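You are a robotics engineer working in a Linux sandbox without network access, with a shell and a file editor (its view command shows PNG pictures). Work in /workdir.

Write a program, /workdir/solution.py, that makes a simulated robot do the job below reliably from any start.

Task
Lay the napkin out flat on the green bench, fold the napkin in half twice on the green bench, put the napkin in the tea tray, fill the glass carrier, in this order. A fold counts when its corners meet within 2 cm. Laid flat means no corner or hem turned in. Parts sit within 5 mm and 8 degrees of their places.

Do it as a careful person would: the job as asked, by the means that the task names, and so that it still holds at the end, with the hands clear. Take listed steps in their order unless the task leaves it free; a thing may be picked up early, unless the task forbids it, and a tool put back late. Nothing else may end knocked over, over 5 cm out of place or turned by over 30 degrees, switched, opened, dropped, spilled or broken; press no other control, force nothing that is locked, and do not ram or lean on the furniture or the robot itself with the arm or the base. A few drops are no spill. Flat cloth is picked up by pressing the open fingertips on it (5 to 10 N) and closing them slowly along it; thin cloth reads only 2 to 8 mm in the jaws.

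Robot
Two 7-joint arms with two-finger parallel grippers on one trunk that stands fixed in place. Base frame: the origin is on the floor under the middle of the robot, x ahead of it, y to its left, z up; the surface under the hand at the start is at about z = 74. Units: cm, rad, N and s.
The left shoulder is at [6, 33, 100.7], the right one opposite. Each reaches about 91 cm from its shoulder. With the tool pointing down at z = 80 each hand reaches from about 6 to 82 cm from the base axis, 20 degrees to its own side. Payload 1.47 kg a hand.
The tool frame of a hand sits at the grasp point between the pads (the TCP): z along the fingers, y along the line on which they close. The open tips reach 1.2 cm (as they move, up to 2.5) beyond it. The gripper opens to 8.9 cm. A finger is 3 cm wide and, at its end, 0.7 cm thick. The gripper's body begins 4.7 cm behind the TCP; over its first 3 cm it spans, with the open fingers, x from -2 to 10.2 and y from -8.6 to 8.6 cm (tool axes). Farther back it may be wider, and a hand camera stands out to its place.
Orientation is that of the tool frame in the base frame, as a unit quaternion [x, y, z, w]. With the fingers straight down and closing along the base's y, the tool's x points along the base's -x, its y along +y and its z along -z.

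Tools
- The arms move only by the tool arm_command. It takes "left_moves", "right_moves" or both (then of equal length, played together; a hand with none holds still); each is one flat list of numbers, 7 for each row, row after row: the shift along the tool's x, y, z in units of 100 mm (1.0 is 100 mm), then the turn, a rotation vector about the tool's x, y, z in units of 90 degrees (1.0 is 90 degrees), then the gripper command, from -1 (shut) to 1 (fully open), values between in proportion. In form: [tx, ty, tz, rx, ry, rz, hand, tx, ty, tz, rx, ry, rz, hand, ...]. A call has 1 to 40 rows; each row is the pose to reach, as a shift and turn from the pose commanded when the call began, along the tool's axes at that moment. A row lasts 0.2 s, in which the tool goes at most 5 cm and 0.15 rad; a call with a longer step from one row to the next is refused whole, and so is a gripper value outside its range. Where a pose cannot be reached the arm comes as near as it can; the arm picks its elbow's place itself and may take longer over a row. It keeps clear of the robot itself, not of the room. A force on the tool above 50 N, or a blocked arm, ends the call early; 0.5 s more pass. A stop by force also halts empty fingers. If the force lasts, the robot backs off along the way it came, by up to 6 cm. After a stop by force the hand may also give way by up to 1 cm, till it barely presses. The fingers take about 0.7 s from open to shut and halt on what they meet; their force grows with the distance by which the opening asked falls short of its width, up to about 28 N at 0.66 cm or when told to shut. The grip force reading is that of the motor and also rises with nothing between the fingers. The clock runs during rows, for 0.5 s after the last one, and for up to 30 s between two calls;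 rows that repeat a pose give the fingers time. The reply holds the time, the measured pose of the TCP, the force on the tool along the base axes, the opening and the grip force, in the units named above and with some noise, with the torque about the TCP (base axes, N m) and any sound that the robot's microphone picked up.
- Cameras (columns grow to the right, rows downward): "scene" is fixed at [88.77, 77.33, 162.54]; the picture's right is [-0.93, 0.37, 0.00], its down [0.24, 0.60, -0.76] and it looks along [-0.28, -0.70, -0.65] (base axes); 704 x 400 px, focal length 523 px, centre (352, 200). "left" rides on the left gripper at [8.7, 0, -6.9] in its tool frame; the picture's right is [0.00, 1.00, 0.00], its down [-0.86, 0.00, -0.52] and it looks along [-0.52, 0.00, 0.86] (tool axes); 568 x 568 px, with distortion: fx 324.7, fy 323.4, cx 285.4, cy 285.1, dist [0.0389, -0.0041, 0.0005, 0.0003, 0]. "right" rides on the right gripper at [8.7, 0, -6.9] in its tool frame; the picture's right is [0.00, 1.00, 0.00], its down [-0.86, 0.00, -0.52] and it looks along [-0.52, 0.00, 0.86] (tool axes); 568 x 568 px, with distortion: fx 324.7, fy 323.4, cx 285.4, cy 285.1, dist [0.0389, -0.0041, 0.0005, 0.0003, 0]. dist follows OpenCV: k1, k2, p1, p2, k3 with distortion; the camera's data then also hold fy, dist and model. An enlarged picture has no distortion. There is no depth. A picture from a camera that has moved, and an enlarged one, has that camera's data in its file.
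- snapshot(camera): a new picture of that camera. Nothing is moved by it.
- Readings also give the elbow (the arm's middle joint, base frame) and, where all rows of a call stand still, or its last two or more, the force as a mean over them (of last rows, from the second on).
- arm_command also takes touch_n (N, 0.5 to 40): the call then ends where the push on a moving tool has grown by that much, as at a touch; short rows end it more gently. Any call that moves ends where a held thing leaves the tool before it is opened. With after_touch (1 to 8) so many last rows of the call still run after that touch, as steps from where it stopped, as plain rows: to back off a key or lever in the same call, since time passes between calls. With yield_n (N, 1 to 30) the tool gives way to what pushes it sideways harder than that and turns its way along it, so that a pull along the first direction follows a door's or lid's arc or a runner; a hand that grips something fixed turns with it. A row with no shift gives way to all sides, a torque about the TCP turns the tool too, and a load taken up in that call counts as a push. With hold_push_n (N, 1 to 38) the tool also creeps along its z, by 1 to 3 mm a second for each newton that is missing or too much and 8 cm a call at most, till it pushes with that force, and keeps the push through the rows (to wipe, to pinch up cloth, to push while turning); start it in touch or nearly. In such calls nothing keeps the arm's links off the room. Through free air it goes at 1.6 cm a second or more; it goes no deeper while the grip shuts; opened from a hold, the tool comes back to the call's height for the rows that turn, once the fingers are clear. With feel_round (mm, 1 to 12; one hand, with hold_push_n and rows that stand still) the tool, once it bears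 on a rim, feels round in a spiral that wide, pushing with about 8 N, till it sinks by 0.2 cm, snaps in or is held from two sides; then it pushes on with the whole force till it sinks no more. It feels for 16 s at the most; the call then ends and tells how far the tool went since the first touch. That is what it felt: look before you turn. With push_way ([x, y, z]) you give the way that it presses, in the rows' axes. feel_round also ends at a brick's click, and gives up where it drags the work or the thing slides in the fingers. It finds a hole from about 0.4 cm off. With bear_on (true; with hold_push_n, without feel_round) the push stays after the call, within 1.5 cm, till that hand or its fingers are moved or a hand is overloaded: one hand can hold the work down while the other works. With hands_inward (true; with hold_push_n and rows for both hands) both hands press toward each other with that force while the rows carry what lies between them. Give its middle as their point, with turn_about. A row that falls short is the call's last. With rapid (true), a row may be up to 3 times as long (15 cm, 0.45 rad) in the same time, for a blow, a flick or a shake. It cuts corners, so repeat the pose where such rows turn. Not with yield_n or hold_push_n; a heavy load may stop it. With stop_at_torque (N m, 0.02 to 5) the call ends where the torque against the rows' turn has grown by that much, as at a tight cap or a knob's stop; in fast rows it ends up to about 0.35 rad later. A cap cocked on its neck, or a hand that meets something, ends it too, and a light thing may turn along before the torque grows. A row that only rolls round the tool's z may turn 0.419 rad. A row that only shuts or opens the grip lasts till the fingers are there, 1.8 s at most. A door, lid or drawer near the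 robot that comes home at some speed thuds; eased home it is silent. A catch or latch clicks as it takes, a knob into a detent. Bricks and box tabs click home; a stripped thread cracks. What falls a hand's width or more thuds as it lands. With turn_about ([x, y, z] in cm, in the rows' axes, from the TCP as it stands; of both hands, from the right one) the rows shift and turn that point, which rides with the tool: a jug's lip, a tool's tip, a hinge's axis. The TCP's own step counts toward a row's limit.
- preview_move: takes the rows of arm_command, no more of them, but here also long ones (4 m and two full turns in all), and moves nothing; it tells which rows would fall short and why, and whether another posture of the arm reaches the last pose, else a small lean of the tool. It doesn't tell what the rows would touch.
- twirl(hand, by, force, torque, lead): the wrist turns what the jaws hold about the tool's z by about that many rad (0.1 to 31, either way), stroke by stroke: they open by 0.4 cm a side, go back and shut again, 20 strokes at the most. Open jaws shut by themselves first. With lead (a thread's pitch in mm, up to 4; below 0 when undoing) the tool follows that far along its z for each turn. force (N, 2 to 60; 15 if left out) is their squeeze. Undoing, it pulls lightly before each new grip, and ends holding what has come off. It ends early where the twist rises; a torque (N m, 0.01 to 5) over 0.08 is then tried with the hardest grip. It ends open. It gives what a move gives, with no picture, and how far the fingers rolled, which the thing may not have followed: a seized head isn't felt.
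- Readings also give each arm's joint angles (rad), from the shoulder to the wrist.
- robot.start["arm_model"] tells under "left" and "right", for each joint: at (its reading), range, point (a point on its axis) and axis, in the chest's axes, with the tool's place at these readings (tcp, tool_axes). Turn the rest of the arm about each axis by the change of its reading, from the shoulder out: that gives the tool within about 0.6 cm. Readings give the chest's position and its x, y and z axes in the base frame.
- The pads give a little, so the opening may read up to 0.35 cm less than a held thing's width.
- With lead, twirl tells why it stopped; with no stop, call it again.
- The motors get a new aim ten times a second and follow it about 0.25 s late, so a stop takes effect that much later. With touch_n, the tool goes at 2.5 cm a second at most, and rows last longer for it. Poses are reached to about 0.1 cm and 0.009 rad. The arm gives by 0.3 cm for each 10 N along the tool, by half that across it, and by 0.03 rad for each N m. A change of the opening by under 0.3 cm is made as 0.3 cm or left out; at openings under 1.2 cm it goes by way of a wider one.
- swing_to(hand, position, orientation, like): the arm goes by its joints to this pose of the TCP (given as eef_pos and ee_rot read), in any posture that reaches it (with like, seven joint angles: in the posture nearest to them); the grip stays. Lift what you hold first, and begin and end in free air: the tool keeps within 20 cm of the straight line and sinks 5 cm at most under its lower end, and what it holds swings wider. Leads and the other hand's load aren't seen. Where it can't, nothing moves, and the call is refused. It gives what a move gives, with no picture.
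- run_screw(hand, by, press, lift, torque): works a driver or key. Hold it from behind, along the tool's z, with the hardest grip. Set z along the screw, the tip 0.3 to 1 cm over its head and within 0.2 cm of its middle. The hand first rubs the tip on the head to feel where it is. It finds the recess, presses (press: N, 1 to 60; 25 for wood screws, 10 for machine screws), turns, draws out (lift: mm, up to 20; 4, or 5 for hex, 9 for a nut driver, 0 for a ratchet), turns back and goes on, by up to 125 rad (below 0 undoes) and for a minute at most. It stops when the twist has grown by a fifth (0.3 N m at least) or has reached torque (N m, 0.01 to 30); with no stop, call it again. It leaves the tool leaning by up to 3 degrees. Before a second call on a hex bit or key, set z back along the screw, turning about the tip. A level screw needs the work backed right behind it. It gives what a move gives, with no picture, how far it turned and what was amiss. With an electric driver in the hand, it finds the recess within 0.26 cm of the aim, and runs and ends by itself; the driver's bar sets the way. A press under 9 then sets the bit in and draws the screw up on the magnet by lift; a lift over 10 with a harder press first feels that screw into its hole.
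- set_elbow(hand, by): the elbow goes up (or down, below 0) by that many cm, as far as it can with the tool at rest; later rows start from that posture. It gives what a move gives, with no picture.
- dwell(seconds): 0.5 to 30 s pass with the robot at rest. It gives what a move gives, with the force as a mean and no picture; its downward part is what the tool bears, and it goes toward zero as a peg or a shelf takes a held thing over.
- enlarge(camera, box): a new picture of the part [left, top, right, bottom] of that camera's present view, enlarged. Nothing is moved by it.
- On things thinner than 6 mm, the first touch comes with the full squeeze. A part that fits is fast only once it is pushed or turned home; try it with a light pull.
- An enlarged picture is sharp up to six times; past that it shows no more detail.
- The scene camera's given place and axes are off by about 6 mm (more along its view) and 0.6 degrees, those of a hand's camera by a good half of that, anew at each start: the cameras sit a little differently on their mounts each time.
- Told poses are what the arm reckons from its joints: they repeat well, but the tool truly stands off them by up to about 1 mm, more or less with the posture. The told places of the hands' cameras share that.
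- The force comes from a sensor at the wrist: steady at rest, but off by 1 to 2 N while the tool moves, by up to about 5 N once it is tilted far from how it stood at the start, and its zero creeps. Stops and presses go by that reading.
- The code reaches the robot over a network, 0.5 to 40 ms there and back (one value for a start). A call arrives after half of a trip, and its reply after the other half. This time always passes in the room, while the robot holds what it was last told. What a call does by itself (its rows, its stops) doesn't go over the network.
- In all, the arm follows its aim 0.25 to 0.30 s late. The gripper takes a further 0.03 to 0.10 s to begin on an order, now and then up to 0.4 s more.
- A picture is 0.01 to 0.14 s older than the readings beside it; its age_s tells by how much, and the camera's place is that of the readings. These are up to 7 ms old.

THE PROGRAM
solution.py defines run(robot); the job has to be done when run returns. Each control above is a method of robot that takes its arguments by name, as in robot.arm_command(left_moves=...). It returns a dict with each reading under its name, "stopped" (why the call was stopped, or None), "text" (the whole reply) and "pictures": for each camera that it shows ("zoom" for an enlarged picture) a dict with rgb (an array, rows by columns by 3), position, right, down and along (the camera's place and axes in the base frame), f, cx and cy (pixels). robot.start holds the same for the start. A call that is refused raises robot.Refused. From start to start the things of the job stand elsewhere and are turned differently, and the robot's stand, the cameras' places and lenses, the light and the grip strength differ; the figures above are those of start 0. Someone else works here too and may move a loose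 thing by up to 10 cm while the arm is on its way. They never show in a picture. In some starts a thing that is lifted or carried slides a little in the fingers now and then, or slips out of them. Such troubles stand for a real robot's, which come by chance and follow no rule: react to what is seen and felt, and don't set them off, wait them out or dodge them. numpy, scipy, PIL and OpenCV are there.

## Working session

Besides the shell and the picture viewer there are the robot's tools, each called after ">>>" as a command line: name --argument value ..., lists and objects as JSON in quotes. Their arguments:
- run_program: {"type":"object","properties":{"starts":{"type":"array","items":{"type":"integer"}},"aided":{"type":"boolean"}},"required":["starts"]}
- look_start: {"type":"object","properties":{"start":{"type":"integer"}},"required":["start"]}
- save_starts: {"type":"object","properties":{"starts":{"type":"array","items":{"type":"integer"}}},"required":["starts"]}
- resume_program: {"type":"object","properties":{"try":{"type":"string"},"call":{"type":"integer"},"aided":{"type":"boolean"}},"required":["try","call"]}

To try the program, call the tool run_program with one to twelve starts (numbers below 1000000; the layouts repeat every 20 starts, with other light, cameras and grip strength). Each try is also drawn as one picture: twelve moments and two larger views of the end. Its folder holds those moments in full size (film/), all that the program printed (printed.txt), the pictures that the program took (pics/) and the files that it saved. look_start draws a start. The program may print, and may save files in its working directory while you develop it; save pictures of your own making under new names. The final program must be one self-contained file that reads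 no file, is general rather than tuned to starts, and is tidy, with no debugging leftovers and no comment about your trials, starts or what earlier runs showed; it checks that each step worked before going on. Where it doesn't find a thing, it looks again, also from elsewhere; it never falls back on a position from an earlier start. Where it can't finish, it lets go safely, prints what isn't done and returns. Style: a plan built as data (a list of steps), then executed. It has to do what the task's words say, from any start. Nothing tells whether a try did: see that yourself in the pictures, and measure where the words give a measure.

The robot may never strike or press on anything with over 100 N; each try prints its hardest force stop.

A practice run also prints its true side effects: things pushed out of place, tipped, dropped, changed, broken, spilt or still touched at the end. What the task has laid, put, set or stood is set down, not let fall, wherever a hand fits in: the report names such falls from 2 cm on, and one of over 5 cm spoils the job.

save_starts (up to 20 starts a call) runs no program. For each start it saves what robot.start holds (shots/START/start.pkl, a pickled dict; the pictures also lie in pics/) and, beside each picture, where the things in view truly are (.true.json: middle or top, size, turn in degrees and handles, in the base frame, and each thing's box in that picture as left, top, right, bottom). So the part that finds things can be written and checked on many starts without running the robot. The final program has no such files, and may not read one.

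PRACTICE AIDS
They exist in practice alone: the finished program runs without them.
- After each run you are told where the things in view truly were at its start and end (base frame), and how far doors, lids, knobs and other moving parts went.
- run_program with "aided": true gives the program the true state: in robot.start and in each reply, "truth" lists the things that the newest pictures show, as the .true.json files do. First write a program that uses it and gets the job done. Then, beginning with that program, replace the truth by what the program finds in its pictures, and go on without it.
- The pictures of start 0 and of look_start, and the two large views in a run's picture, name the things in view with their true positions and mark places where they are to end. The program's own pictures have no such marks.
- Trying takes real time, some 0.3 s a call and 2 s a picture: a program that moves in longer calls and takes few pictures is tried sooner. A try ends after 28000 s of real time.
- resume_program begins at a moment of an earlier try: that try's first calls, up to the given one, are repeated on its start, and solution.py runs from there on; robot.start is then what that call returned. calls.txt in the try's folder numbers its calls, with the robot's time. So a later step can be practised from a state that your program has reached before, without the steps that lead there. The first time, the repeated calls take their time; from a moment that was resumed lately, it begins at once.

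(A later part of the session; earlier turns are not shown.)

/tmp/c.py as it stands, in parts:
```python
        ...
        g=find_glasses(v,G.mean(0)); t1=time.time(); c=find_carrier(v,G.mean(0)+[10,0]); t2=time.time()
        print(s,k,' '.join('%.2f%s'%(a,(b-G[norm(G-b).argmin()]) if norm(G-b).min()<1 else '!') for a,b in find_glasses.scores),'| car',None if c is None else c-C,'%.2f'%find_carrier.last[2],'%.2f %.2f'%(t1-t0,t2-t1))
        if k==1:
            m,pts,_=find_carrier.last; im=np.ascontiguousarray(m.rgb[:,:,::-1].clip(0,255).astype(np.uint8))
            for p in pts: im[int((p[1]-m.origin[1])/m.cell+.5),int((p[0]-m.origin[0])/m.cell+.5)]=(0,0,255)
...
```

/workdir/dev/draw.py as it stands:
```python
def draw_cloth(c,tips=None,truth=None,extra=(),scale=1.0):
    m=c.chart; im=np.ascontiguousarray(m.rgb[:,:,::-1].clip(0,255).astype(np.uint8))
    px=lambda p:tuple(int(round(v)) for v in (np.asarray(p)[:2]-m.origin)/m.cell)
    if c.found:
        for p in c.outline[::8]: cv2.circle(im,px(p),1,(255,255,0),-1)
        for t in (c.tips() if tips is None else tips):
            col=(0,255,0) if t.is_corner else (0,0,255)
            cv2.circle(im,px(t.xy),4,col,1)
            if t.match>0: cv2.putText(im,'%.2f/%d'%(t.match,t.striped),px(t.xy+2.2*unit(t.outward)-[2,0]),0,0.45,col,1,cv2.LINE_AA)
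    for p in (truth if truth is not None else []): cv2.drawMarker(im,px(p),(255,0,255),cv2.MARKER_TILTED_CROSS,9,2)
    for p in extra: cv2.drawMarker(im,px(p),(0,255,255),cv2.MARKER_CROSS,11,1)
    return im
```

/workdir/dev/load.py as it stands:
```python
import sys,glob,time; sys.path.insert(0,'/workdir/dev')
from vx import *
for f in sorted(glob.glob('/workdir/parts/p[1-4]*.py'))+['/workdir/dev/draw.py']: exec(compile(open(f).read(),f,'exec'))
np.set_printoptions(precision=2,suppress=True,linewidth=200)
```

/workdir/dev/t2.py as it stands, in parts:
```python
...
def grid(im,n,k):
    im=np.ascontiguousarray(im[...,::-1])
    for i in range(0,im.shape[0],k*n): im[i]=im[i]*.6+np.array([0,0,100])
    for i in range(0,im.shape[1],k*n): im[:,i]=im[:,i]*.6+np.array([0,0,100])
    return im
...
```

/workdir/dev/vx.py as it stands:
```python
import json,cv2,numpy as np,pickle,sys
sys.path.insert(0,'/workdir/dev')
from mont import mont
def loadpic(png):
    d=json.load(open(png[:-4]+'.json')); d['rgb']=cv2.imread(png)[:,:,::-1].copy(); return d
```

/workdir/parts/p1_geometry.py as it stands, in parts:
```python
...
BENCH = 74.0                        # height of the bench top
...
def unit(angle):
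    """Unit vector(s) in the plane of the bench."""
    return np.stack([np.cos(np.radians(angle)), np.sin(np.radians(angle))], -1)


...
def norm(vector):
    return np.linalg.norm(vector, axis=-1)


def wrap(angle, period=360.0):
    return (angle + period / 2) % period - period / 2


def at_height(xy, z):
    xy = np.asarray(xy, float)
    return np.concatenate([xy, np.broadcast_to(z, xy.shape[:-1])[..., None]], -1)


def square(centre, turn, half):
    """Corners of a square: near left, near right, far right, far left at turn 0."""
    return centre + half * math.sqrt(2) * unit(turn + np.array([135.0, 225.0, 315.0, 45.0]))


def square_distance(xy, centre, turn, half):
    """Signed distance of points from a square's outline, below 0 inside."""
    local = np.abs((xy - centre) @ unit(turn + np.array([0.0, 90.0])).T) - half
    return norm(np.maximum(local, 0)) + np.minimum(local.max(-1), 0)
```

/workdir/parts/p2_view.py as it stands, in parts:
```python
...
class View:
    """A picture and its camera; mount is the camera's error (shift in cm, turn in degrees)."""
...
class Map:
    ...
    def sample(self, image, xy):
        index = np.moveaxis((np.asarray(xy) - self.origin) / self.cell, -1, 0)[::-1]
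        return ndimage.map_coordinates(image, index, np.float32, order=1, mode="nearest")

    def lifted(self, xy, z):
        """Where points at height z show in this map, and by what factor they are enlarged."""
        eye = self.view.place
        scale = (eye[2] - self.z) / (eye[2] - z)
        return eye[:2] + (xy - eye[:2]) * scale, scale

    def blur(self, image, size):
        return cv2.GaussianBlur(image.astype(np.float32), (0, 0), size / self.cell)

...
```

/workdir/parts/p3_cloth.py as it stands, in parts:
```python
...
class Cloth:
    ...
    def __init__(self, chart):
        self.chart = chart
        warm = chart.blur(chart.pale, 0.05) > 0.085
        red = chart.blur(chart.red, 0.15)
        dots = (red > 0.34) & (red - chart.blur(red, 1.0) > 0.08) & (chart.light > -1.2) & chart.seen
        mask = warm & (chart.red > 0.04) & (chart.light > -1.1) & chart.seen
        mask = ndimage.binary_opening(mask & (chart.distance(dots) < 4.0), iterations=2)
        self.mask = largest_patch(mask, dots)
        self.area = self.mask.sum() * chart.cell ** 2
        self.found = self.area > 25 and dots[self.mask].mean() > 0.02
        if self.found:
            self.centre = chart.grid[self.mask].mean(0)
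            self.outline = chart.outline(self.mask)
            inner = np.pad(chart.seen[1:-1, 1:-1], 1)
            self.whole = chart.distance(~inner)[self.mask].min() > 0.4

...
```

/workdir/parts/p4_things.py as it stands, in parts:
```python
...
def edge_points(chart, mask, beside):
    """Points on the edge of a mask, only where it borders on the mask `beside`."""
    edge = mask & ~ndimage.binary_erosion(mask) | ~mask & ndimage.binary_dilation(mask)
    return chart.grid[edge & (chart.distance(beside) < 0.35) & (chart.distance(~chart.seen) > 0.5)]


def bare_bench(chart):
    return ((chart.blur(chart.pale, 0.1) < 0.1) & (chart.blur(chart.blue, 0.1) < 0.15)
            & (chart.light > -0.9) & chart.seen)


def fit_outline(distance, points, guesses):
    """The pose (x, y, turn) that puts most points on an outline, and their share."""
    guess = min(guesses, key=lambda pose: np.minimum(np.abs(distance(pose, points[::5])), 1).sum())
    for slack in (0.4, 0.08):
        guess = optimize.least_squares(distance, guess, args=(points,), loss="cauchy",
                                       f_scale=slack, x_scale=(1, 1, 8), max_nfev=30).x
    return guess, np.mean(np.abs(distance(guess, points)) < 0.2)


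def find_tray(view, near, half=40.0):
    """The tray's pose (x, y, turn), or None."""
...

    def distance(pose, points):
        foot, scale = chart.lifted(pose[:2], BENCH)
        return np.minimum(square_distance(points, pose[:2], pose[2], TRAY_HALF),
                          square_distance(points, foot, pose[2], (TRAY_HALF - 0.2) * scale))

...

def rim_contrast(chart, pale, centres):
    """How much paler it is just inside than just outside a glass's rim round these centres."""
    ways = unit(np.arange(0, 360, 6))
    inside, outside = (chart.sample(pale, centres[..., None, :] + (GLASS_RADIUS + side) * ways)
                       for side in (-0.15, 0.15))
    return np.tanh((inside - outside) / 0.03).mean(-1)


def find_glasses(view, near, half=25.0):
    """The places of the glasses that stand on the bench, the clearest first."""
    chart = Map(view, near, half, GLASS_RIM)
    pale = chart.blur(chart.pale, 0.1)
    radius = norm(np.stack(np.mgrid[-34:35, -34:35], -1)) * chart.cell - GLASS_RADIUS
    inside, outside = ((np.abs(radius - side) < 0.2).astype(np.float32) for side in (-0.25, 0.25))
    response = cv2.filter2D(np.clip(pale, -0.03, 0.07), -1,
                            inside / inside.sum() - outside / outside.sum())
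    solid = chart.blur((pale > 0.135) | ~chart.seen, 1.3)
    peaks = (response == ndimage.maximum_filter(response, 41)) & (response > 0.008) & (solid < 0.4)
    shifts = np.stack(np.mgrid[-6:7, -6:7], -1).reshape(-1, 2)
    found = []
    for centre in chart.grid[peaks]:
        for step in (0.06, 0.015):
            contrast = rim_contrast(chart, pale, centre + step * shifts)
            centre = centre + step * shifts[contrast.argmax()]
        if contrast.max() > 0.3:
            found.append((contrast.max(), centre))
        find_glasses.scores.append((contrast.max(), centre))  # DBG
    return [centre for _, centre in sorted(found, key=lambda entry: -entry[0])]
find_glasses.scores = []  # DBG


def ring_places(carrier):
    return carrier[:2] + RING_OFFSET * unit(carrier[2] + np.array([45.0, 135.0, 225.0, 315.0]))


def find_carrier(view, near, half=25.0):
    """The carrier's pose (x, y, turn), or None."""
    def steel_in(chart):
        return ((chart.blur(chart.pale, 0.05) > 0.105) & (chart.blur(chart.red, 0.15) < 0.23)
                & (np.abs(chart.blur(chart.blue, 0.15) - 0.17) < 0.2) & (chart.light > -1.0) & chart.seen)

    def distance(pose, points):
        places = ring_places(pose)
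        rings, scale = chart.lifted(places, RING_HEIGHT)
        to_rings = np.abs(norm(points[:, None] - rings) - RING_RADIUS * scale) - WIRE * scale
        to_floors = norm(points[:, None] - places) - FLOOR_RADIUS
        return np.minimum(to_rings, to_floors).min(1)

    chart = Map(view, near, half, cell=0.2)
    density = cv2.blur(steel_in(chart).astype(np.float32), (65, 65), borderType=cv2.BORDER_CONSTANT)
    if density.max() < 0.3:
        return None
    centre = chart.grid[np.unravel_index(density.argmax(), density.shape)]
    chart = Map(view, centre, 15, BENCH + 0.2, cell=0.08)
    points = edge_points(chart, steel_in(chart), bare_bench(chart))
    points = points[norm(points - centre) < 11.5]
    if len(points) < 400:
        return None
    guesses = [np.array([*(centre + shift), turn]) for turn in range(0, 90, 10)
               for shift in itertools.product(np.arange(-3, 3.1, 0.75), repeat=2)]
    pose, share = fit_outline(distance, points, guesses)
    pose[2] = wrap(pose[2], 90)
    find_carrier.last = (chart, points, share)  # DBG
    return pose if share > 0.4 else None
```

```bash
cd /workdir && python3 - <<'EOF'
p='parts/p4_things.py'; s=open(p).read()
a=s.index('def bare_bench'); b=s.index('def fit_outline')
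s=s[:a]+'''def bare_bench(chart):
    return ((chart.blur(chart.pale, 0.1) < 0.05) & (chart.blur(chart.blue, 0.1) < 0.12)
            & (chart.light > -0.9) & chart.seen)


'''+s[b:]
a=s.index('def rim_contrast'); b=s.index('def ring_places')
s=s[:a]+'''def find_glasses(view, near, half=25.0):
    """The places of the glasses that stand on the bench, the clearest first."""
    chart = Map(view, near, half, GLASS_RIM)
    pale = chart.blur(chart.pale, 0.1)
    solid = (chart.blur(pale, 0.15) > 0.082) | (chart.light < -0.9) | ~chart.seen
    clear = chart.distance(solid) > 0.35
    radius = norm(np.stack(np.mgrid[-34:35, -34:35], -1)) * chart.cell - GLASS_RADIUS
    inside, outside = ((np.abs(radius - side) < 0.2).astype(np.float32) for side in (-0.25, 0.25))
    response = cv2.filter2D(np.clip(pale, -0.03, 0.05), -1,
                            inside / inside.sum() - outside / outside.sum())
    peaks = (response == ndimage.maximum_filter(response, 21)) & (response > 0.005)
    shifts = np.stack(np.mgrid[-6:7, -6:7], -1).reshape(-1, 2)
    found = []
    for centre in chart.grid[peaks & (chart.blur(solid, 1.3) < 0.4)]:
        ways = unit(np.arange(0, 360, 5))
        ways = ways[chart.sample(clear, centre + (GLASS_RADIUS + 0.3) * ways) > 0.5]
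        if len(ways) < 36:
            continue
        for step in (0.07, 0.015):      # the mouth is paler than the bench round it
            centres = centre + step * shifts
            inner, outer = (chart.sample(pale, centres[:, None] + (GLASS_RADIUS + side) * ways)
                            for side in (-0.15, 0.15))
            contrast = np.tanh((inner - outer) / 0.03).mean(1)
            centre = centres[contrast.argmax()]
        if contrast.max() > 0.33:
            found.append((contrast.max(), centre))
        find_glasses.scores.append((contrast.max(), centre))  # DBG
    glasses = []
    for _, centre in sorted(found, key=lambda entry: -entry[0]):
        if all(norm(centre - other) > 1.8 * GLASS_RADIUS for other in glasses):
            glasses.append(centre)
    return glasses
find_glasses.scores = []  # DBG


'''+s[b:]
a=s.index('    def steel_in'); b=s.index('    def distance(pose, points):\n        places')
s=s[:a]+'''    def steel_in(chart, least):
        tint = chart.blur(chart.red - chart.blue, 0.15)
        return ((chart.blur(chart.pale, 0.05) > least) & (np.abs(tint) < 0.15)
                & (chart.light > -1.0) & chart.seen)

'''+s[b:]
a=s.index('    chart = Map(view, near, half, cell=0.2)\n    density')
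s=s[:a]+'''    chart = Map(view, near, half, cell=0.2)
    steel = steel_in(chart, 0.08) & (chart.blur(chart.red, 0.5) < 0.175)
    lump = chart.blur(steel, 3.5) - chart.blur(~bare_bench(chart) & chart.seen, 9.0)
    if lump.max() < 0.1:
        return None
    centre = chart.grid[np.unravel_index(lump.argmax(), lump.shape)]
    chart = Map(view, centre, 15, BENCH + 0.2, cell=0.08)
    points = edge_points(chart, steel_in(chart, 0.06), bare_bench(chart))
    points = points[norm(points - centre) < 11.5]
    if len(points) < 400:
        return None
    guesses = [np.array([*(centre + shift), turn]) for turn in range(0, 90, 10)
               for shift in itertools.product(np.arange(-3, 3.1, 0.75), repeat=2)]
    pose, share = fit_outline(distance, points, guesses)
    pose[2] = wrap(pose[2], 90)
    find_carrier.last = (chart, points, share, lump.max())  # DBG
    return pose if share > 0.4 else None


'''
open(p,'w').write(s)
p='parts/p3_cloth.py'; s=open(p).read()
s=s.replace("warm = chart.blur(chart.pale, 0.05) > 0.085","warm = (chart.blur(chart.pale, 0.08) > 0.065) & (chart.blur(chart.red - chart.blue, 0.08) > 0.04)")
s=s.replace("mask = warm & (chart.red > 0.04) & ","mask = warm & ")
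open(p,'w').write(s)
EOF
sed -i "s/m,pts,_=find_carrier.last/m,pts=find_carrier.last[:2]/; s/'%.2f'%find_carrier.last\[2\]/'%.2f %.2f'%find_carrier.last[2:]/" /tmp/c.py; python3 /tmp/c.py
```

```text
21 0 0.77[-0.19  0.32] 0.75[-0.18  0.29] 0.11! 0.21! 0.15! 0.18! 0.15! 0.68[-0.18  0.22] 0.67[-0.13  0.28] 0.05! 0.06! 0.06! 0.05! 0.03! 0.05! | car [-0.29  0.13 -0.43] 0.57 0.38 0.07 0.17
21 1 0.75[-0.1   0.08] 0.15! 0.15! 0.76[-0.18  0.05] 0.19! 0.13! 0.28! 0.16! 0.66[-0.1  -0.05] 0.75[0.   0.04] 0.07! 0.07! 0.03! | car [-0.21 -0.19 -0.43] 0.63 0.44 0.05 0.19
21 2 0.72[0.3  0.02] 0.14! 0.08! 0.13! 0.80[ 0.16 -0.05] 0.24! 0.17! 0.14! 0.61[ 0.19 -0.16] 0.17! 0.10! | car [ 0.1  -0.24 -0.43] 0.61 0.44 0.05 0.20
21 3 0.74[0.42 0.21] 0.09! 0.66[0.3  0.14] 0.12! 0.14! 0.30! 0.19! 0.63[0.32 0.05] 0.72[0.45 0.11] 0.08! | car [ 0.29 -0.01 -0.56] 0.59 0.44 0.05 0.18
   tray [-0.37 -0.64 -0.18]
   tray [-0.14 -0.63 -0.17]
   tray [-0.19 -0.28  0.07]
26 0 0.17! 0.82[0.03 0.26] 0.78[-0.01  0.13] 0.14! 0.78[0.12 0.12] 0.20! 0.72[-0.01  0.03] 0.04! 0.03! 0.03! | car [-0.13  0.01 -0.7 ] 0.59 0.38 0.05 0.18
26 1 0.83[0.05 0.22] 0.82[0.01 0.09] 0.15! 0.82[0.18 0.12] 0.74[ 0.03 -0.01] 0.04! | car [-0.19 -0.02 -0.76] 0.64 0.44 0.04 0.17
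26 2 0.07! 0.85[0.12 0.29] 0.21! 0.79[0.1  0.15] 0.22! 0.80[0.31 0.15] 0.17! 0.15! 0.68[0.12 0.05] 0.08! | car [-0.1  -0.   -0.72] 0.68 0.44 0.05 0.17
26 3 0.07! 0.82[0.06 0.41] 0.72[0.02 0.28] 0.23! 0.19! 0.78[0.19 0.26] 0.20! 0.71[0.01 0.16] | car [-0.22  0.15 -0.68] 0.63 0.44 0.05 0.17
   tray None
   tray [-0.72  0.07 -0.21]
   tray None
28 0 0.21! 0.73[-0.37  0.17] 0.79[-0.25  0.09] 0.22! 0.16! 0.16! 0.66[-0.45  0.02] 0.73[-0.24  0.06] 0.38! | car [-0.58  0.04 -0.16] 0.56 0.38 0.05 0.15
28 1 0.79[ 0.05 -0.14] 0.79[ 0.19 -0.21] 0.17! 0.19! 0.69[-0.01 -0.21] 0.07! 0.14! 0.76[ 0.2  -0.16] | car [-0.07 -0.24 -0.24] 0.58 0.45 0.04 0.16
28 2 0.07! 0.82[0.33 0.01] 0.79[ 0.54 -0.01] 0.14! 0.27! 0.19! 0.17! 0.11! 0.58[ 0.29 -0.11] 0.16! | car [ 0.2  -0.12 -0.42] 0.60 0.44 0.05 0.18
28 3 0.09! 0.71[0.21 0.42] 0.80[0.35 0.36] 0.26! 0.16! 0.19! 0.03! 0.56[0.08 0.3 ] 0.76[0.36 0.32] | car [ 0.06  0.3  -0.4 ] 0.62 0.44 0.04 0.19
   tray [ 0.51  0.05 -0.5 ]
   tray [-0.45  0.26 -0.48]
   tray [-1.   -1.   -0.44]
29 0 0.15! 0.86[0.   0.23] 0.88[-0.2   0.13] 0.85[-0.19  0.  ] 0.14! 0.16! 0.79[-0.11  0.02] 0.09! 0.06! 0.02! | car [-0.5   0.07 -0.42] 0.67 0.36 0.05 0.18
29 1 0.17! 0.85[0.41 0.39] 0.14! 0.90[0.12 0.23] 0.23! 0.20! 0.86[0.18 0.15] 0.19! 0.84[0.28 0.16] 0.06! | car [-0.11  0.16 -0.58] 0.70 0.42 0.05 0.18
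29 2 0.16! 0.77[0.54 0.55] 0.87[0.19 0.45] 0.22! 0.19! 0.73[0.24 0.29] 0.19! 0.17! 0.82[0.38 0.29] 0.09! | car [-0.03  0.39 -0.52] 0.71 0.43 0.05 0.18
29 3 0.13! 0.08! 0.81[0.17 0.59] 0.83[-0.1   0.48] 0.22! 0.23! 0.05! 0.18! 0.18! 0.15! 0.71[-0.09  0.36] 0.77[-0.01  0.38] | car [-0.3   0.44 -0.6 ] 0.69 0.42 0.05 0.18
   tray [-0.04 -0.44 -0.16]
   tray [ 0.15 -0.09  0.07]
   tray [ 0.11 -0.19 -0.02]
31 0 0.67[ 0.22 -0.06] 0.69[ 0.13 -0.03] 0.14! 0.18! 0.19! 0.57[ 0.19 -0.02] 0.16! 0.55[ 0.12 -0.02] | car [ 0.53  0.02 -0.55] 0.52 0.38 0.05 0.26
31 1 0.10! 0.19! 0.64[ 0.2  -0.07] 0.69[ 0.15 -0.03] 0.12! 0.13! 0.27! 0.09! 0.50[0.23 0.06] 0.21! 0.17! 0.65[0.09 0.04] | car [ 0.31  0.09 -0.89] 0.53 0.44 0.05 0.26
31 2 0.14! 0.14! 0.58[ 0.09 -0.03] 0.19! 0.74[ 0.04 -0.  ] 0.24! 0.07! 0.42[0.1  0.08] 0.16! 0.09! 0.64[ 0.06 -0.  ] 0.11! | car [ 0.18  0.1  -0.95] 0.52 0.43 0.05 0.25
31 3 0.18! 0.41[ 0.13 -0.  ] 0.65[0.06 0.04] 0.24! 0.08! 0.21! 0.14! 0.42[0.09 0.04] 0.09! 0.58[0.02 0.05] | car [ 0.13 -0.09  0.08] 0.52 0.44 0.05 0.22
   tray [-0.13 -0.56 -0.54]
   tray [-0.24 -0.01 -0.42]
   tray [ 0.1   0.34 -0.21]
32 0 0.07! 0.81[0.42 0.18] 0.16! 0.82[0.31 0.17] 0.14! 0.75[0.37 0.  ] 0.77[0.45 0.03] | car [0.2  0.16 0.16] 0.63 0.39 0.05 0.17
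32 1 0.20! 0.81[0.19 0.33] 0.83[0.09 0.3 ] 0.14! 0.75[0.17 0.16] 0.82[0.29 0.19] | car [-0.05  0.27  0.27] 0.67 0.44 0.04 0.17
32 2 0.07! 0.12! 0.82[0.17 0.12] 0.82[0.02 0.07] 0.16! 0.69[ 0.11 -0.13] | car [-0.07  0.02  0.28] 0.71 0.44 0.04 0.17
32 3 0.08! 0.15! 0.80[ 0.34 -0.14] 0.73[ 0.16 -0.16] 0.16! 0.70[ 0.21 -0.38] 0.78[ 0.4 -0.4] | car [ 0.1  -0.17  0.43] 0.68 0.44 0.04 0.17
   tray [-0.32  0.55  0.05]
   tray [ 0.77  0.12 -0.08]
   tray [ 0.26 -0.52  0.2 ]
34 0 0.64[ 0.02 -0.13] 0.61[ 0.05 -0.14] 0.15! 0.16! 0.52[ 0.06 -0.13] 0.07! 0.51[ 0.05 -0.09] 0.04! 0.03! 0.03! 0.01! 0.04! | car [ 0.39 -0.27  0.1 ] 0.51 0.38 0.05 0.21
34 1 0.67[-0.07  0.05] 0.66[-0.02  0.05] 0.32! 0.18! 0.48[0.03 0.06] 0.63[-0.01  0.15] 0.03! | car [ 0.38  0.18 -0.63] 0.51 0.45 0.04 0.23
34 2 0.66[-0.3   0.11] 0.17! 0.61[-0.24  0.11] 0.30! 0.21! 0.17! 0.44[-0.2   0.14] 0.65[-0.11  0.14] | car [-0.14  0.02  0.62] 0.53 0.45 0.04 0.25
34 3 0.69[-0.38  0.04] 0.16! 0.52[-0.34  0.04] 0.20! 0.16! 0.06! 0.51[-0.34  0.07] 0.64[-0.32  0.07] | car [-0.23  0.07 -0.65] 0.53 0.45 0.05 0.26
   tray [ 0.06  0.26 -0.25]
   tray [-0.31 -0.29 -0.21]
   tray [-0.01 -0.98 -0.16]
36 0 0.09! 0.88! 0.78[0.7  0.52] 0.13! 0.79[0.59 0.5 ] 0.13! 0.71[0.71 0.47] 0.68[0.59 0.37] 0.12! | car [ 0.64  0.32 -0.33] 0.55 0.39 0.05 0.19
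36 1 0.80[-0.48  0.85] 0.81! 0.15! 0.20! 0.09! 0.17! 0.06! 0.15! 0.80[-0.52  0.8 ] 0.74[-0.7  0.7] | car [-0.79  0.79  0.06] 0.63 0.44 0.05 0.16
36 2 0.07! 0.75[-0.81 -0.03] 0.78! 0.16! 0.29! 0.16! 0.16! 0.07! 0.76[-0.82 -0.08] 0.61[-0.98 -0.14] | car [-1.07 -0.17 -0.26] 0.65 0.44 0.05 0.18
36 3 0.09! 0.76[-0.28 -0.73] 0.69[-0.43 -0.71] 0.27! 0.18! 0.17! 0.15! 0.08! 0.70[-0.32 -0.73] 0.58[-0.43 -0.87] | car [-0.57 -0.82 -0.11] 0.60 0.44 0.05 0.18
   tray [-0.55 -1.01 -0.26]
   tray [-0.17  0.27 -0.27]
   tray [ 0.63  0.09 -0.19]
```

View /workdir/viz/a.png

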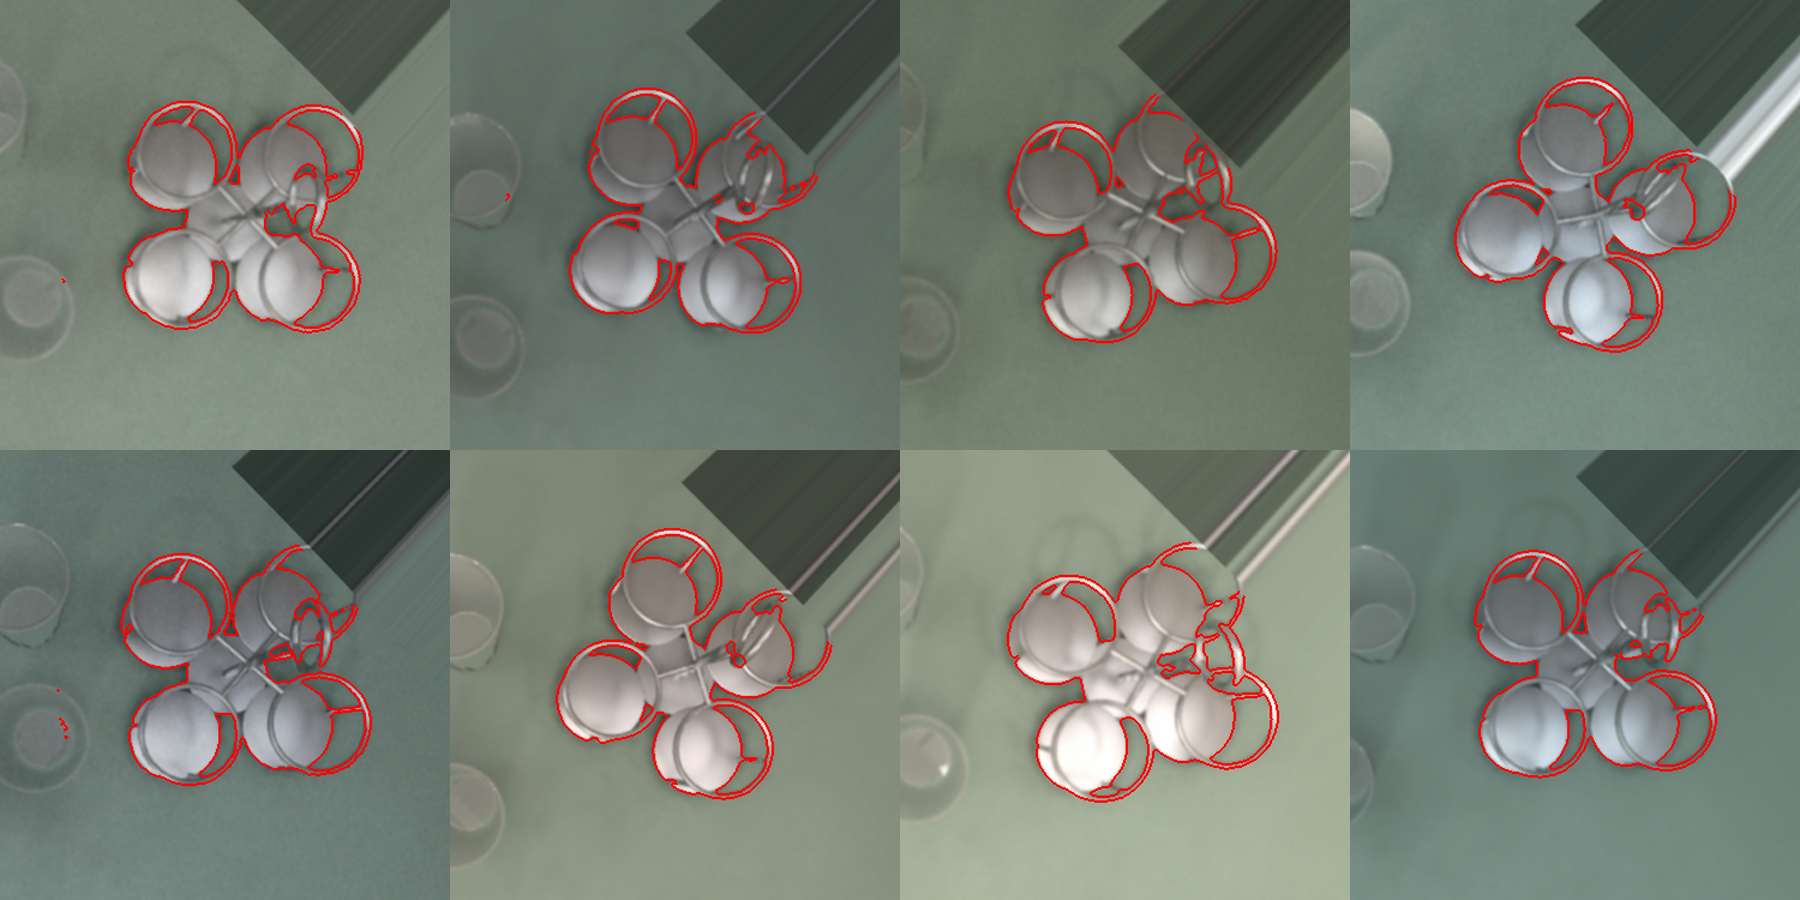

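```bash
cd /workdir && sed -i 's/if contrast.max() > 0.33:/if contrast.max() > 0.38:/' parts/p4_things.py && cat >> parts/p4_things.py <<'EOF'
def landmarks(view, near):
    """Points of the tray, the carrier and the glasses that a view shows."""
    points = [at_height(glass, GLASS_RIM) for glass in find_glasses(view, near, 35)]
    carrier, tray = find_carrier(view, near, 35), find_tray(view, near)
    if carrier is not None:
        points += list(at_height(ring_places(carrier), (BENCH + RING_HEIGHT) / 2))
    if tray is not None:
        points += list(at_height(square(tray[:2], tray[2], TRAY_HALF), TRAY_RIM))
    return np.reshape(points, (-1, 3))


def calibrate(sightings):
    """The errors of both hand cameras that make sightings (hand, view, landmarks) agree."""
    points = np.vstack([marks for _, _, marks in sightings])
    same = ((norm(points[:, None] - points) < 2.8) & (points[:, None, 2] == points[:, 2])).astype(float)
    same /= same.sum(1, keepdims=True)

    def disagreement(errors):
        mounts = dict(zip(HANDS, errors.reshape(2, 6)))
        places = []
        for hand, view, marks in sightings:
            true = View(view.picture, mounts[hand])
            rays = (marks - view.place) @ view.axes.T @ true.axes
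            places.append(true.place + rays * (marks[:, 2:] - true.place[2]) / rays[:, 2:])
        places = np.vstack(places)[:, :2]
        return np.r_[(places - same @ places).ravel() / 0.06, errors / 0.4]

    errors = optimize.least_squares(disagreement, np.zeros(12), loss="soft_l1", f_scale=1.5).x
    calibrate.rms = 0.06 * np.sqrt(np.mean(disagreement(errors)[:-12] ** 2))  # DBG
    return dict(zip(HANDS, errors.reshape(2, 6)))


EOF
cat > /tmp/e.py <<'EOF'
exec(open('/workdir/dev/load.py').read())
data=[];tr=[]
for s in (21,26,28,29,31,32,34,36):
    S=pickle.load(open(f'/workdir/runs/009_start{s}/survey.pkl','rb'))
    G=np.array([t['centre'][:2] for t in S['truth'] if t['name']=='chai glass'])
    C=[t for t in S['truth'] if t['name']=='glass carrier'][0]; C=np.array([*C['centre'][:2],wrap(C['yaw'],90)])
    Tr=[t for t in S['truth'] if t['name']=='tea tray' and 'centre' in t][0]; Tr=np.array([*Tr['centre'][:2],wrap(Tr['yaw'],90)])
    M={h:np.zeros(6) for h in HANDS}
    for it in range(2):
        si=[]
        for h,tag,p,st in S['pics'][:7]:
            v=View(p,M[h]); si.append((h,v,landmarks(v,v.place[:2])))
        M=calibrate(si)
    print(s,[len(m) for _,_,m in si],M,'%.3f'%calibrate.rms)
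    for h,tag,p,st in S['pics'][:7]:
        v=View(p,M[h]); g=find_glasses(v,v.place[:2],35); c=find_carrier(v,v.place[:2],35); t=find_tray(v,v.place[:2])
        if c is not None: data.append((find_carrier.last[0],find_carrier.last[1],c))
        print('   ',h[0],*[b-G[norm(G-b).argmin()] for b in g],'car',None if c is None else c-C,'tray',None if t is None else t-Tr)
def res(q):
    out=[]
    for chart,points,c in data:
        places=c[:2]+q[0]*unit(c[2]+np.array([45,135,225,315.])); points=points[::3]
        rings,scale=chart.lifted(places,q[1])
        a=np.abs(norm(points[:,None]-rings)-q[2]*scale)-q[3]*scale; b=norm(points[:,None]-places)-q[4]
        out.append(np.minimum(a,b).min(1))
    return np.concatenate(out)
print(optimize.least_squares(res,[RING_OFFSET,RING_HEIGHT,RING_RADIUS,WIRE,FLOOR_RADIUS],loss='cauchy',f_scale=0.08).x)
EOF
python3 /tmp/e.py
```

```text
21 [8, 8, 7, 8, 10, 10, 8] {'left': array([-0.17, -0.02, -0.24,  0.15,  0.1 ,  0.42]), 'right': array([ 0.21, -0.07,  0.45, -0.01,  0.34,  0.36])} 0.063
    l [-0.03  0.02] [0.02 0.07] [-0.05  0.09] [-0.02  0.1 ] car [ 0.1   0.06 -0.1 ] tray None
    l [-0.    0.13] [0.04 0.16] [0.05 0.09] [0.02 0.13] car [ 0.07  0.03 -0.18] tray None
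    l [0.03 0.09] [0.14 0.06] [0.   0.09] car [ 0.02  0.06 -0.1 ] tray None
    l [0.07 0.06] [0.01 0.07] [0.01 0.07] [-0.02  0.09] car [ 0.1   0.08 -0.16] tray None
    r [0.01 0.16] [0.05 0.21] car [0.15 0.03 1.49] tray [-0.35 -0.32  0.13]
    r [-0.01  0.05] [ 0.04 -0.02] car [-0.04  0.04  0.23] tray [ 0.04 -0.34  0.31]
    r car [-34.01 -73.18 -46.93] tray [-0.09 -0.22  0.43]
26 [8, 8, 8, 8, 4, 11, 10] {'left': array([-0.28,  0.23, -0.24, -0.24, -0.56,  0.39]), 'right': array([ 0.06, -0.45, -1.12, -0.05,  0.04,  0.22])} 0.063
    l [0.06 0.17] [0.11 0.11] [0.05 0.1 ] [0.02 0.11] car [-0.    0.14 -0.26] tray None
    l [0.04 0.11] [-0.06  0.09] [0.01 0.07] [-0.02  0.09] car [-0.07  0.08 -0.17] tray None
    l [-0.04  0.17] [0.11 0.05] [-0.02  0.1 ] [-0.07  0.08] car [-0.11  0.05 -0.09] tray None
    l [-0.02  0.23] [0.02 0.13] [-0.04  0.17] [-0.14  0.16] car [-0.13  0.16 -0.27] tray None
    r car None tray [ 0.3  -0.28 -0.18]
    r [-0.06  0.03] [  7.33 -43.69] [-0.14  0.07] car [0.01 0.03 1.72] tray [ 0.25 -0.17 -0.14]
    r [-0.08  0.12] [0.02 0.15] car [-0.15  0.    0.32] tray None
28 [8, 8, 7, 8, 8, 10, 10] {'left': array([-0.18,  0.12, -0.39,  0.42,  0.05,  0.02]), 'right': array([ 0.21, -0.13,  0.35, -0.3 , -0.48,  0.69])} 0.053
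    l [-0.03  0.06] [-0.04  0.17] [-0.04  0.13] [-0.11  0.1 ] car [-0.13 -0.01 -0.05] tray None
    l [-0.05  0.01] [-0.04  0.2 ] [-0.04 -0.04] [-0.08  0.11] car [-0.   -0.01 -0.37] tray None
    l [-0.09 -0.  ] [-0.03 -0.02] [-0.08  0.06] car [-0.11 -0.13 -0.24] tray None
    l [-0.05  0.05] [-0.    0.16] [-0.06  0.09] [-0.16  0.14] car [-0.17  0.01  0.19] tray None
    r car [-34.07 -71.6  -26.52] tray [ 0.06 -0.22  0.28]
    r [-0.    0.04] [ 0.03 -0.06] car [-0.09  0.   -0.95] tray [ 0.21 -0.14  0.4 ]
    r [ 0.   -0.15] [-0.05 -0.05] car [ 0.   -0.03 -0.63] tray [-0.01 -0.36  0.09]
29 [8, 8, 8, 8, 10, 10, 8] {'left': array([ 0.02,  0.29, -0.69,  0.1 , -0.1 ,  0.31]), 'right': array([-0.  ,  0.21, -0.12, -0.33, -0.1 ,  0.15])} 0.057
    l [-0.09  0.24] [-0.1   0.26] [-0.09  0.27] [-0.23  0.33] car [ 0.01  0.25 -0.34] tray None
    l [-0.08  0.19] [-0.16  0.14] [-0.25  0.3 ] [-0.11  0.26] car [-0.13  0.26 -0.08] tray None
    l [-0.14  0.21] [-0.17  0.21] [-0.02  0.21] [-0.13  0.27] car [-0.12  0.32 -0.26] tray None
    l [-0.08  0.25] [-0.16  0.22] [-0.3   0.31] [-0.2   0.28] car [-0.08  0.34 -0.29] tray None
    r [-0.21  0.2 ] [-0.16  0.15] [  8.19 -46.25] car [0.03 0.18 0.06] tray [ 0.11 -0.37 -0.01]
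    r [-0.13  0.14] [-0.    0.18] car [-0.05  0.27  0.39] tray [ 0.32 -0.19  0.25]
    r [  7.91 -44.84] car [-34.19 -71.58 -80.86] tray [ 0.08 -0.27  0.12]
31 [8, 8, 8, 8, 10, 11, 9] {'left': array([-0.1 ,  0.12,  0.41, -0.39, -0.33, -0.11]), 'right': array([ 0.71,  0.02,  0.1 , -0.42,  0.75, -0.11])} 0.043
    l [0.15 0.04] [0.18 0.07] [ 0.12 -0.  ] [ 0.16 -0.02] car [ 0.11 -0.04 -0.83] tray None
    l [0.24 0.  ] [0.26 0.05] [0.19 0.  ] [0.22 0.03] car [ 0.23 -0.01 -0.65] tray None
    l [0.29 0.05] [ 0.29 -0.1 ] [ 0.17 -0.01] [ 0.19 -0.03] car [ 0.12  0.   -0.66] tray None
    l [0.33 0.06] [ 0.25 -0.04] [0.24 0.03] [ 0.18 -0.03] car [ 0.12 -0.06 -0.41] tray None
    r [0.31 0.22] [0.22 0.14] car [ 0.04 -0.05  0.04] tray [-0.15 -0.14 -0.62]
    r [ 0.19 -0.06] [0.23 0.01] [  9.74 -39.52] car [ 0.16 -0.07  0.36] tray [-0.14 -0.13 -0.79]
    r [ -6.04 -47.78] car [-33.7  -71.51 -40.95] tray [-0.04  0.12 -0.95]
32 [8, 8, 7, 8, 10, 11, 5] {'left': array([ 0.23, -0.13, -0.3 , -0.04,  0.36,  0.08]), 'right': array([ 0.58,  0.43,  0.16,  0.12,  0.4 , -0.1 ])} 0.046
    l [0.13 0.03] [0.18 0.03] [ 0.21 -0.03] [ 0.2  -0.06] car [ 0.22 -0.01  0.09] tray None
    l [0.27 0.04] [0.14 0.05] [0.2  0.08] [ 0.21 -0.  ] car [0.16 0.03 0.28] tray None
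    l [0.24 0.05] [0.17 0.02] [ 0.24 -0.05] car [0.19 0.01 0.33] tray None
    l [ 0.3 -0.1] [0.25 0.01] [0.18 0.03] [ 0.21 -0.09] car [0.22 0.03 0.43] tray None
    r [0.23 0.19] [0.23 0.16] car [ 0.15 -0.02  0.43] tray [-0.12 -0.01  0.05]
    r [ 0.11 -0.05] [ 0.18 -0.04] [ 13.88 -42.95] car [0.18 0.03 0.39] tray [ 0.02 -0.16 -0.24]
    r [  4.93 -49.2 ] car [-33.62 -69.89  16.66] tray [-0.05  0.02 -0.05]
34 [8, 8, 8, 8, 9, 11, 10] {'left': array([-0.05, -0.1 ,  0.29,  0.11, -0.48,  0.04]), 'right': array([ 0.06, -0.07,  0.18, -0.47,  0.11,  0.39])} 0.044
    l [-0.    0.05] [-0.06  0.04] [-0.1  -0.06] [-0.03 -0.05] car [-0.05 -0.04  0.16] tray None
    l [-0.06  0.  ] [-0.07 -0.01] [-0.01 -0.03] [-0.07 -0.07] car [-0.04 -0.01  0.28] tray None
    l [-0.09 -0.01] [ 0.1  -0.12] [-0.1  -0.01] [-0.1  -0.11] car [-0.02 -0.07  0.37] tray None
    l [-0.03  0.05] [ 0.01 -0.1 ] [-0.11  0.03] [-0.15 -0.05] car [-0.11  0.02 -0.33] tray None
    r car [-34.81 -73.68 -29.77] tray [ 0.13 -0.06  0.16]
    r [-0.06 -0.04] [ 0.05 -0.01] [ 12.61 -40.62] car [  0.44  -1.22 -13.66] tray [ 0.25 -0.11  0.04]
    r [-0.03 -0.02] [-0.07 -0.  ] car [-0.02  0.    0.46] tray [ 0.08 -0.31  0.16]
36 [8, 8, 8, 8, 11, 11, 5] {'left': array([-0.17, -0.67, -0.42, -0.23, -0.81,  0.35]), 'right': array([ 0.57,  0.01,  0.19, -0.47, -0.02,  0.37])} 0.171
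    l [-0.12  0.03] [-0.15 -0.07] [-0.2  -0.02] [-0.2   0.03] car [-0.08 -0.   -0.04] tray None
    l [-0.24  0.01] [-0.22  0.01] [-0.19 -0.13] [-0.29 -0.03] car [-0.15  0.12  0.52] tray None
    l [-0.08 -0.05] [-0.05 -0.08] [-0.2  -0.02] [-0.24 -0.05] car [-0.15  0.04 -0.13] tray None
    l [-0.12 -0.01] [-0.25  0.03] [-0.23  0.09] [-0.33 -0.01] car [-0.15  0.05  0.22] tray None
    r [-0.18 -0.07] [-0.21  0.03] car [-0.14 -0.09  2.3 ] tray [ 0.03 -0.37  0.14]
    r [-0.19 -0.02] [-0.1  -0.06] [ -0.33 -41.23] car [-0.08  0.02  1.83] tray [ 0.3  -0.2   0.11]
    r [ -2.95 -61.16] car None tray [ 0.1  -0.18  0.18]
[ 5.19 78.57  2.76  0.16  2.98]
```

```bash
cd /workdir && sed -i 's/^RING_RADIUS, RING_OFFSET, RING_HEIGHT = .*/RING_RADIUS, RING_OFFSET, RING_HEIGHT = 2.76, 5.2, BENCH + 4.55/; s/^WIRE, FLOOR_RADIUS, HANDLE_TOP = .*/WIRE, FLOOR_RADIUS, HANDLE_TOP = 0.16, 3.0, BENCH + 13.3/' parts/p1_geometry.py && python3 - <<'EOF'
p='/workdir/parts/p4_things.py'; s=open(p).read()
s=s.replace("solid = (chart.blur(pale, 0.15) > 0.082) | (chart.light < -0.9) | ~chart.seen","solid = ((chart.blur(pale, 0.15) > 0.082) | (chart.blur(chart.blue, 0.15) > 0.15)\n             | (chart.light < -0.9) | ~chart.seen)")
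s=s.replace("    pose[2] = wrap(pose[2], 90)\n    return pose if share > 0.6","    pose[2] = wrap(pose[2], 90)\n    find_tray.last = (chart, points, share)  # DBG\n    return pose if share > 0.6")
s=s.replace("if lump.max() < 0.1:","if lump.max() < 0.25:")
s=s.replace("return pose if share > 0.4 else None","return pose if share > 0.55 else None")
open(p,'w').write(s)
s=open('/tmp/e.py').read()
s=s.replace("        print('   ',h[0]","        if t is not None: tr.append((find_tray.last[0],find_tray.last[1],Tr))\n        if s in (28,34,36): print('   ',h[0]").replace("None if c is None else c-C","None if c is None else (c-C,np.round(find_carrier.last[2:],2))").replace("None if t is None else t-Tr","None if t is None else (t-Tr,round(find_tray.last[2],2))")
s+='''
def res2(q):
    out=[]
    for chart,points,pose in tr:
        foot, scale = chart.lifted(pose[:2], BENCH); points=points[::3]
        out.append(np.minimum(square_distance(points, pose[:2], pose[2], q[0]-q[2])-q[2],square_distance(points, foot, pose[2], (q[1]-q[2]) * scale)-q[2]))
    return np.concatenate(out)
r=optimize.least_squares(res2,[12.5,12.3,1.5],loss='cauchy',f_scale=0.15); print(r.x,np.median(np.abs(r.fun)))
'''
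open('/tmp/e.py','w').write(s)
EOF
python3 /tmp/e.py
```

```text
21 [8, 8, 7, 8, 10, 10, 4] {'left': array([-0.18, -0.09, -0.3 ,  0.29,  0.06,  0.64]), 'right': array([ 0.15, -0.17,  0.64,  0.11,  0.22,  0.34])} 0.060
26 [8, 8, 8, 8, 4, 10, 10] {'left': array([-0.25,  0.11, -0.12, -0.05, -0.49,  0.37]), 'right': array([-0.06, -0.87, -1.03,  0.46, -0.1 ,  0.15])} 0.070
28 [8, 8, 7, 8, 4, 10, 10] {'left': array([-0.2 ,  0.17, -0.28,  0.26,  0.  ,  0.17]), 'right': array([ 0.18, -0.22,  0.33, -0.18, -0.59,  0.58])} 0.048
    l [0.01 0.03] [-0.02  0.1 ] [-0.02  0.13] [-0.12  0.07] car (array([-0.  ,  0.11, -0.17]), array([0.85, 0.38])) tray None
    l [0.   0.05] [ 0.04 -0.03] [0.03 0.15] [-0.06  0.11] car (array([0.03, 0.07, 0.04]), array([0.82, 0.45])) tray None
    l [-0.04  0.02] [ 0.05 -0.02] [-0.08  0.04] car (array([-0.01, -0.01, -0.11]), array([0.84, 0.44])) tray None
    l [-0.01  0.02] [-0.   0.1] [-0.04  0.1 ] [-0.19  0.12] car (array([-0.04,  0.08, -0.12]), array([0.89, 0.44])) tray None
    r car None tray (array([-0.01, -0.22,  0.27]), np.float64(0.89))
    r [ 0.07 -0.04] [ 0.11 -0.1 ] car (array([ 0.02,  0.11, -0.15]), array([0.84, 0.41])) tray (array([ 0.16, -0.2 ,  0.25]), np.float64(0.9))
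    r [ 0.08 -0.11] [-0.   -0.02] car (array([-0.01,  0.02, -0.15]), array([0.87, 0.46])) tray (array([ 0.02, -0.39, -0.01]), np.float64(0.9))
29 [8, 8, 8, 8, 10, 10, 4] {'left': array([ 0.02,  0.19, -0.65,  0.26, -0.13,  0.56]), 'right': array([-0.03,  0.12,  0.04, -0.22, -0.15,  0.05])} 0.053
31 [8, 8, 8, 8, 10, 10, 0] {'left': array([ 0.02, -0.11,  0.43,  0.07, -0.05, -0.1 ]), 'right': array([ 0.4 ,  0.01,  0.12, -0.25,  0.39, -0.44])} 0.033
32 [8, 8, 7, 8, 10, 10, 4] {'left': array([ 0.19, -0.18, -0.27,  0.03,  0.24,  0.38]), 'right': array([ 0.55,  0.3 ,  0.4 ,  0.25,  0.35, -0.08])} 0.055
34 [8, 8, 8, 8, 4, 10, 10] {'left': array([ 0.08, -0.03,  0.38, -0.08, -0.24,  0.3 ]), 'right': array([-0.06, -0.2 ,  0.36, -0.32, -0.04,  0.3 ])} 0.051
    l [0.03 0.03] [-0.05  0.04] [-0.14 -0.08] [-0.02 -0.11] car (array([-0.03,  0.05,  0.4 ]), array([0.9 , 0.38])) tray None
    l [-0.02  0.01] [ 0.04 -0.02] [ 0.02 -0.09] [-0.08 -0.09] car (array([-0.04,  0.01,  0.46]), array([0.83, 0.45])) tray None
    l [ 0.01 -0.04] [-0.06 -0.03] [ 0.1 -0.2] [-0.1  -0.14] car (array([-0.06, -0.04,  0.45]), array([0.88, 0.45])) tray None
    l [-0.02  0.02] [-0.04 -0.13] [-0.11  0.04] [-0.21 -0.06] car (array([-0.08,  0.05,  0.53]), array([0.9 , 0.45])) tray None
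    r car None tray None
    r [-0.   -0.22] [ 0.16 -0.18] car (array([-0.01,  0.07,  0.52]), array([0.89, 0.44])) tray (array([ 0.12, -0.09,  0.07]), np.float64(0.75))
    r [ 0.06 -0.1 ] [-0.04 -0.1 ] car (array([-0.09, -0.  ,  0.42]), array([0.89, 0.45])) tray (array([-0.  , -0.25,  0.08]), np.float64(0.69))
36 [8, 8, 8, 8, 10, 10, 4] {'left': array([-0.15, -0.8 , -0.36,  0.01, -0.75,  0.4 ]), 'right': array([ 0.5 , -0.11,  0.35, -0.33, -0.13,  0.31])} 0.057
    l [14.71 -0.58] [-0.09  0.03] [-0.08 -0.07] [-0.15 -0.01] [-0.18 -0.05] car (array([-0.12,  0.07,  0.29]), array([0.82, 0.39])) tray None
    l [-0.2  0. ] [-0.18  0.05] [-0.13 -0.11] [-0.27 -0.04] car (array([-0.21,  0.09,  0.78]), array([0.84, 0.44])) tray None
    l [-0.07 -0.04] [-0.17  0.  ] [-0.04 -0.08] [-0.23 -0.05] car (array([-0.08, -0.03,  0.38]), array([0.87, 0.44])) tray None
    l [-0.11 -0.01] [-0.22  0.01] [-0.24  0.09] [-0.32 -0.04] car (array([-0.2 ,  0.12,  0.37]), array([0.84, 0.44])) tray None
    r [-0.06 -0.13] [-0.17 -0.04] car (array([-0.15,  0.04,  0.25]), array([0.84, 0.46])) tray (array([-0.01, -0.31,  0.06]), np.float64(0.84))
    r [-0.15 -0.21] [-0.02 -0.21] car (array([-0.13,  0.1 ,  0.36]), array([0.92, 0.44])) tray (array([ 0.24, -0.18,  0.2 ]), np.float64(0.88))
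    r car None tray (array([ 0.05, -0.12,  0.11]), np.float64(0.84))
[ 5.21 78.52  2.76  0.16  2.98]
[12.39 12.02  1.81] 0.14012626859560318
```

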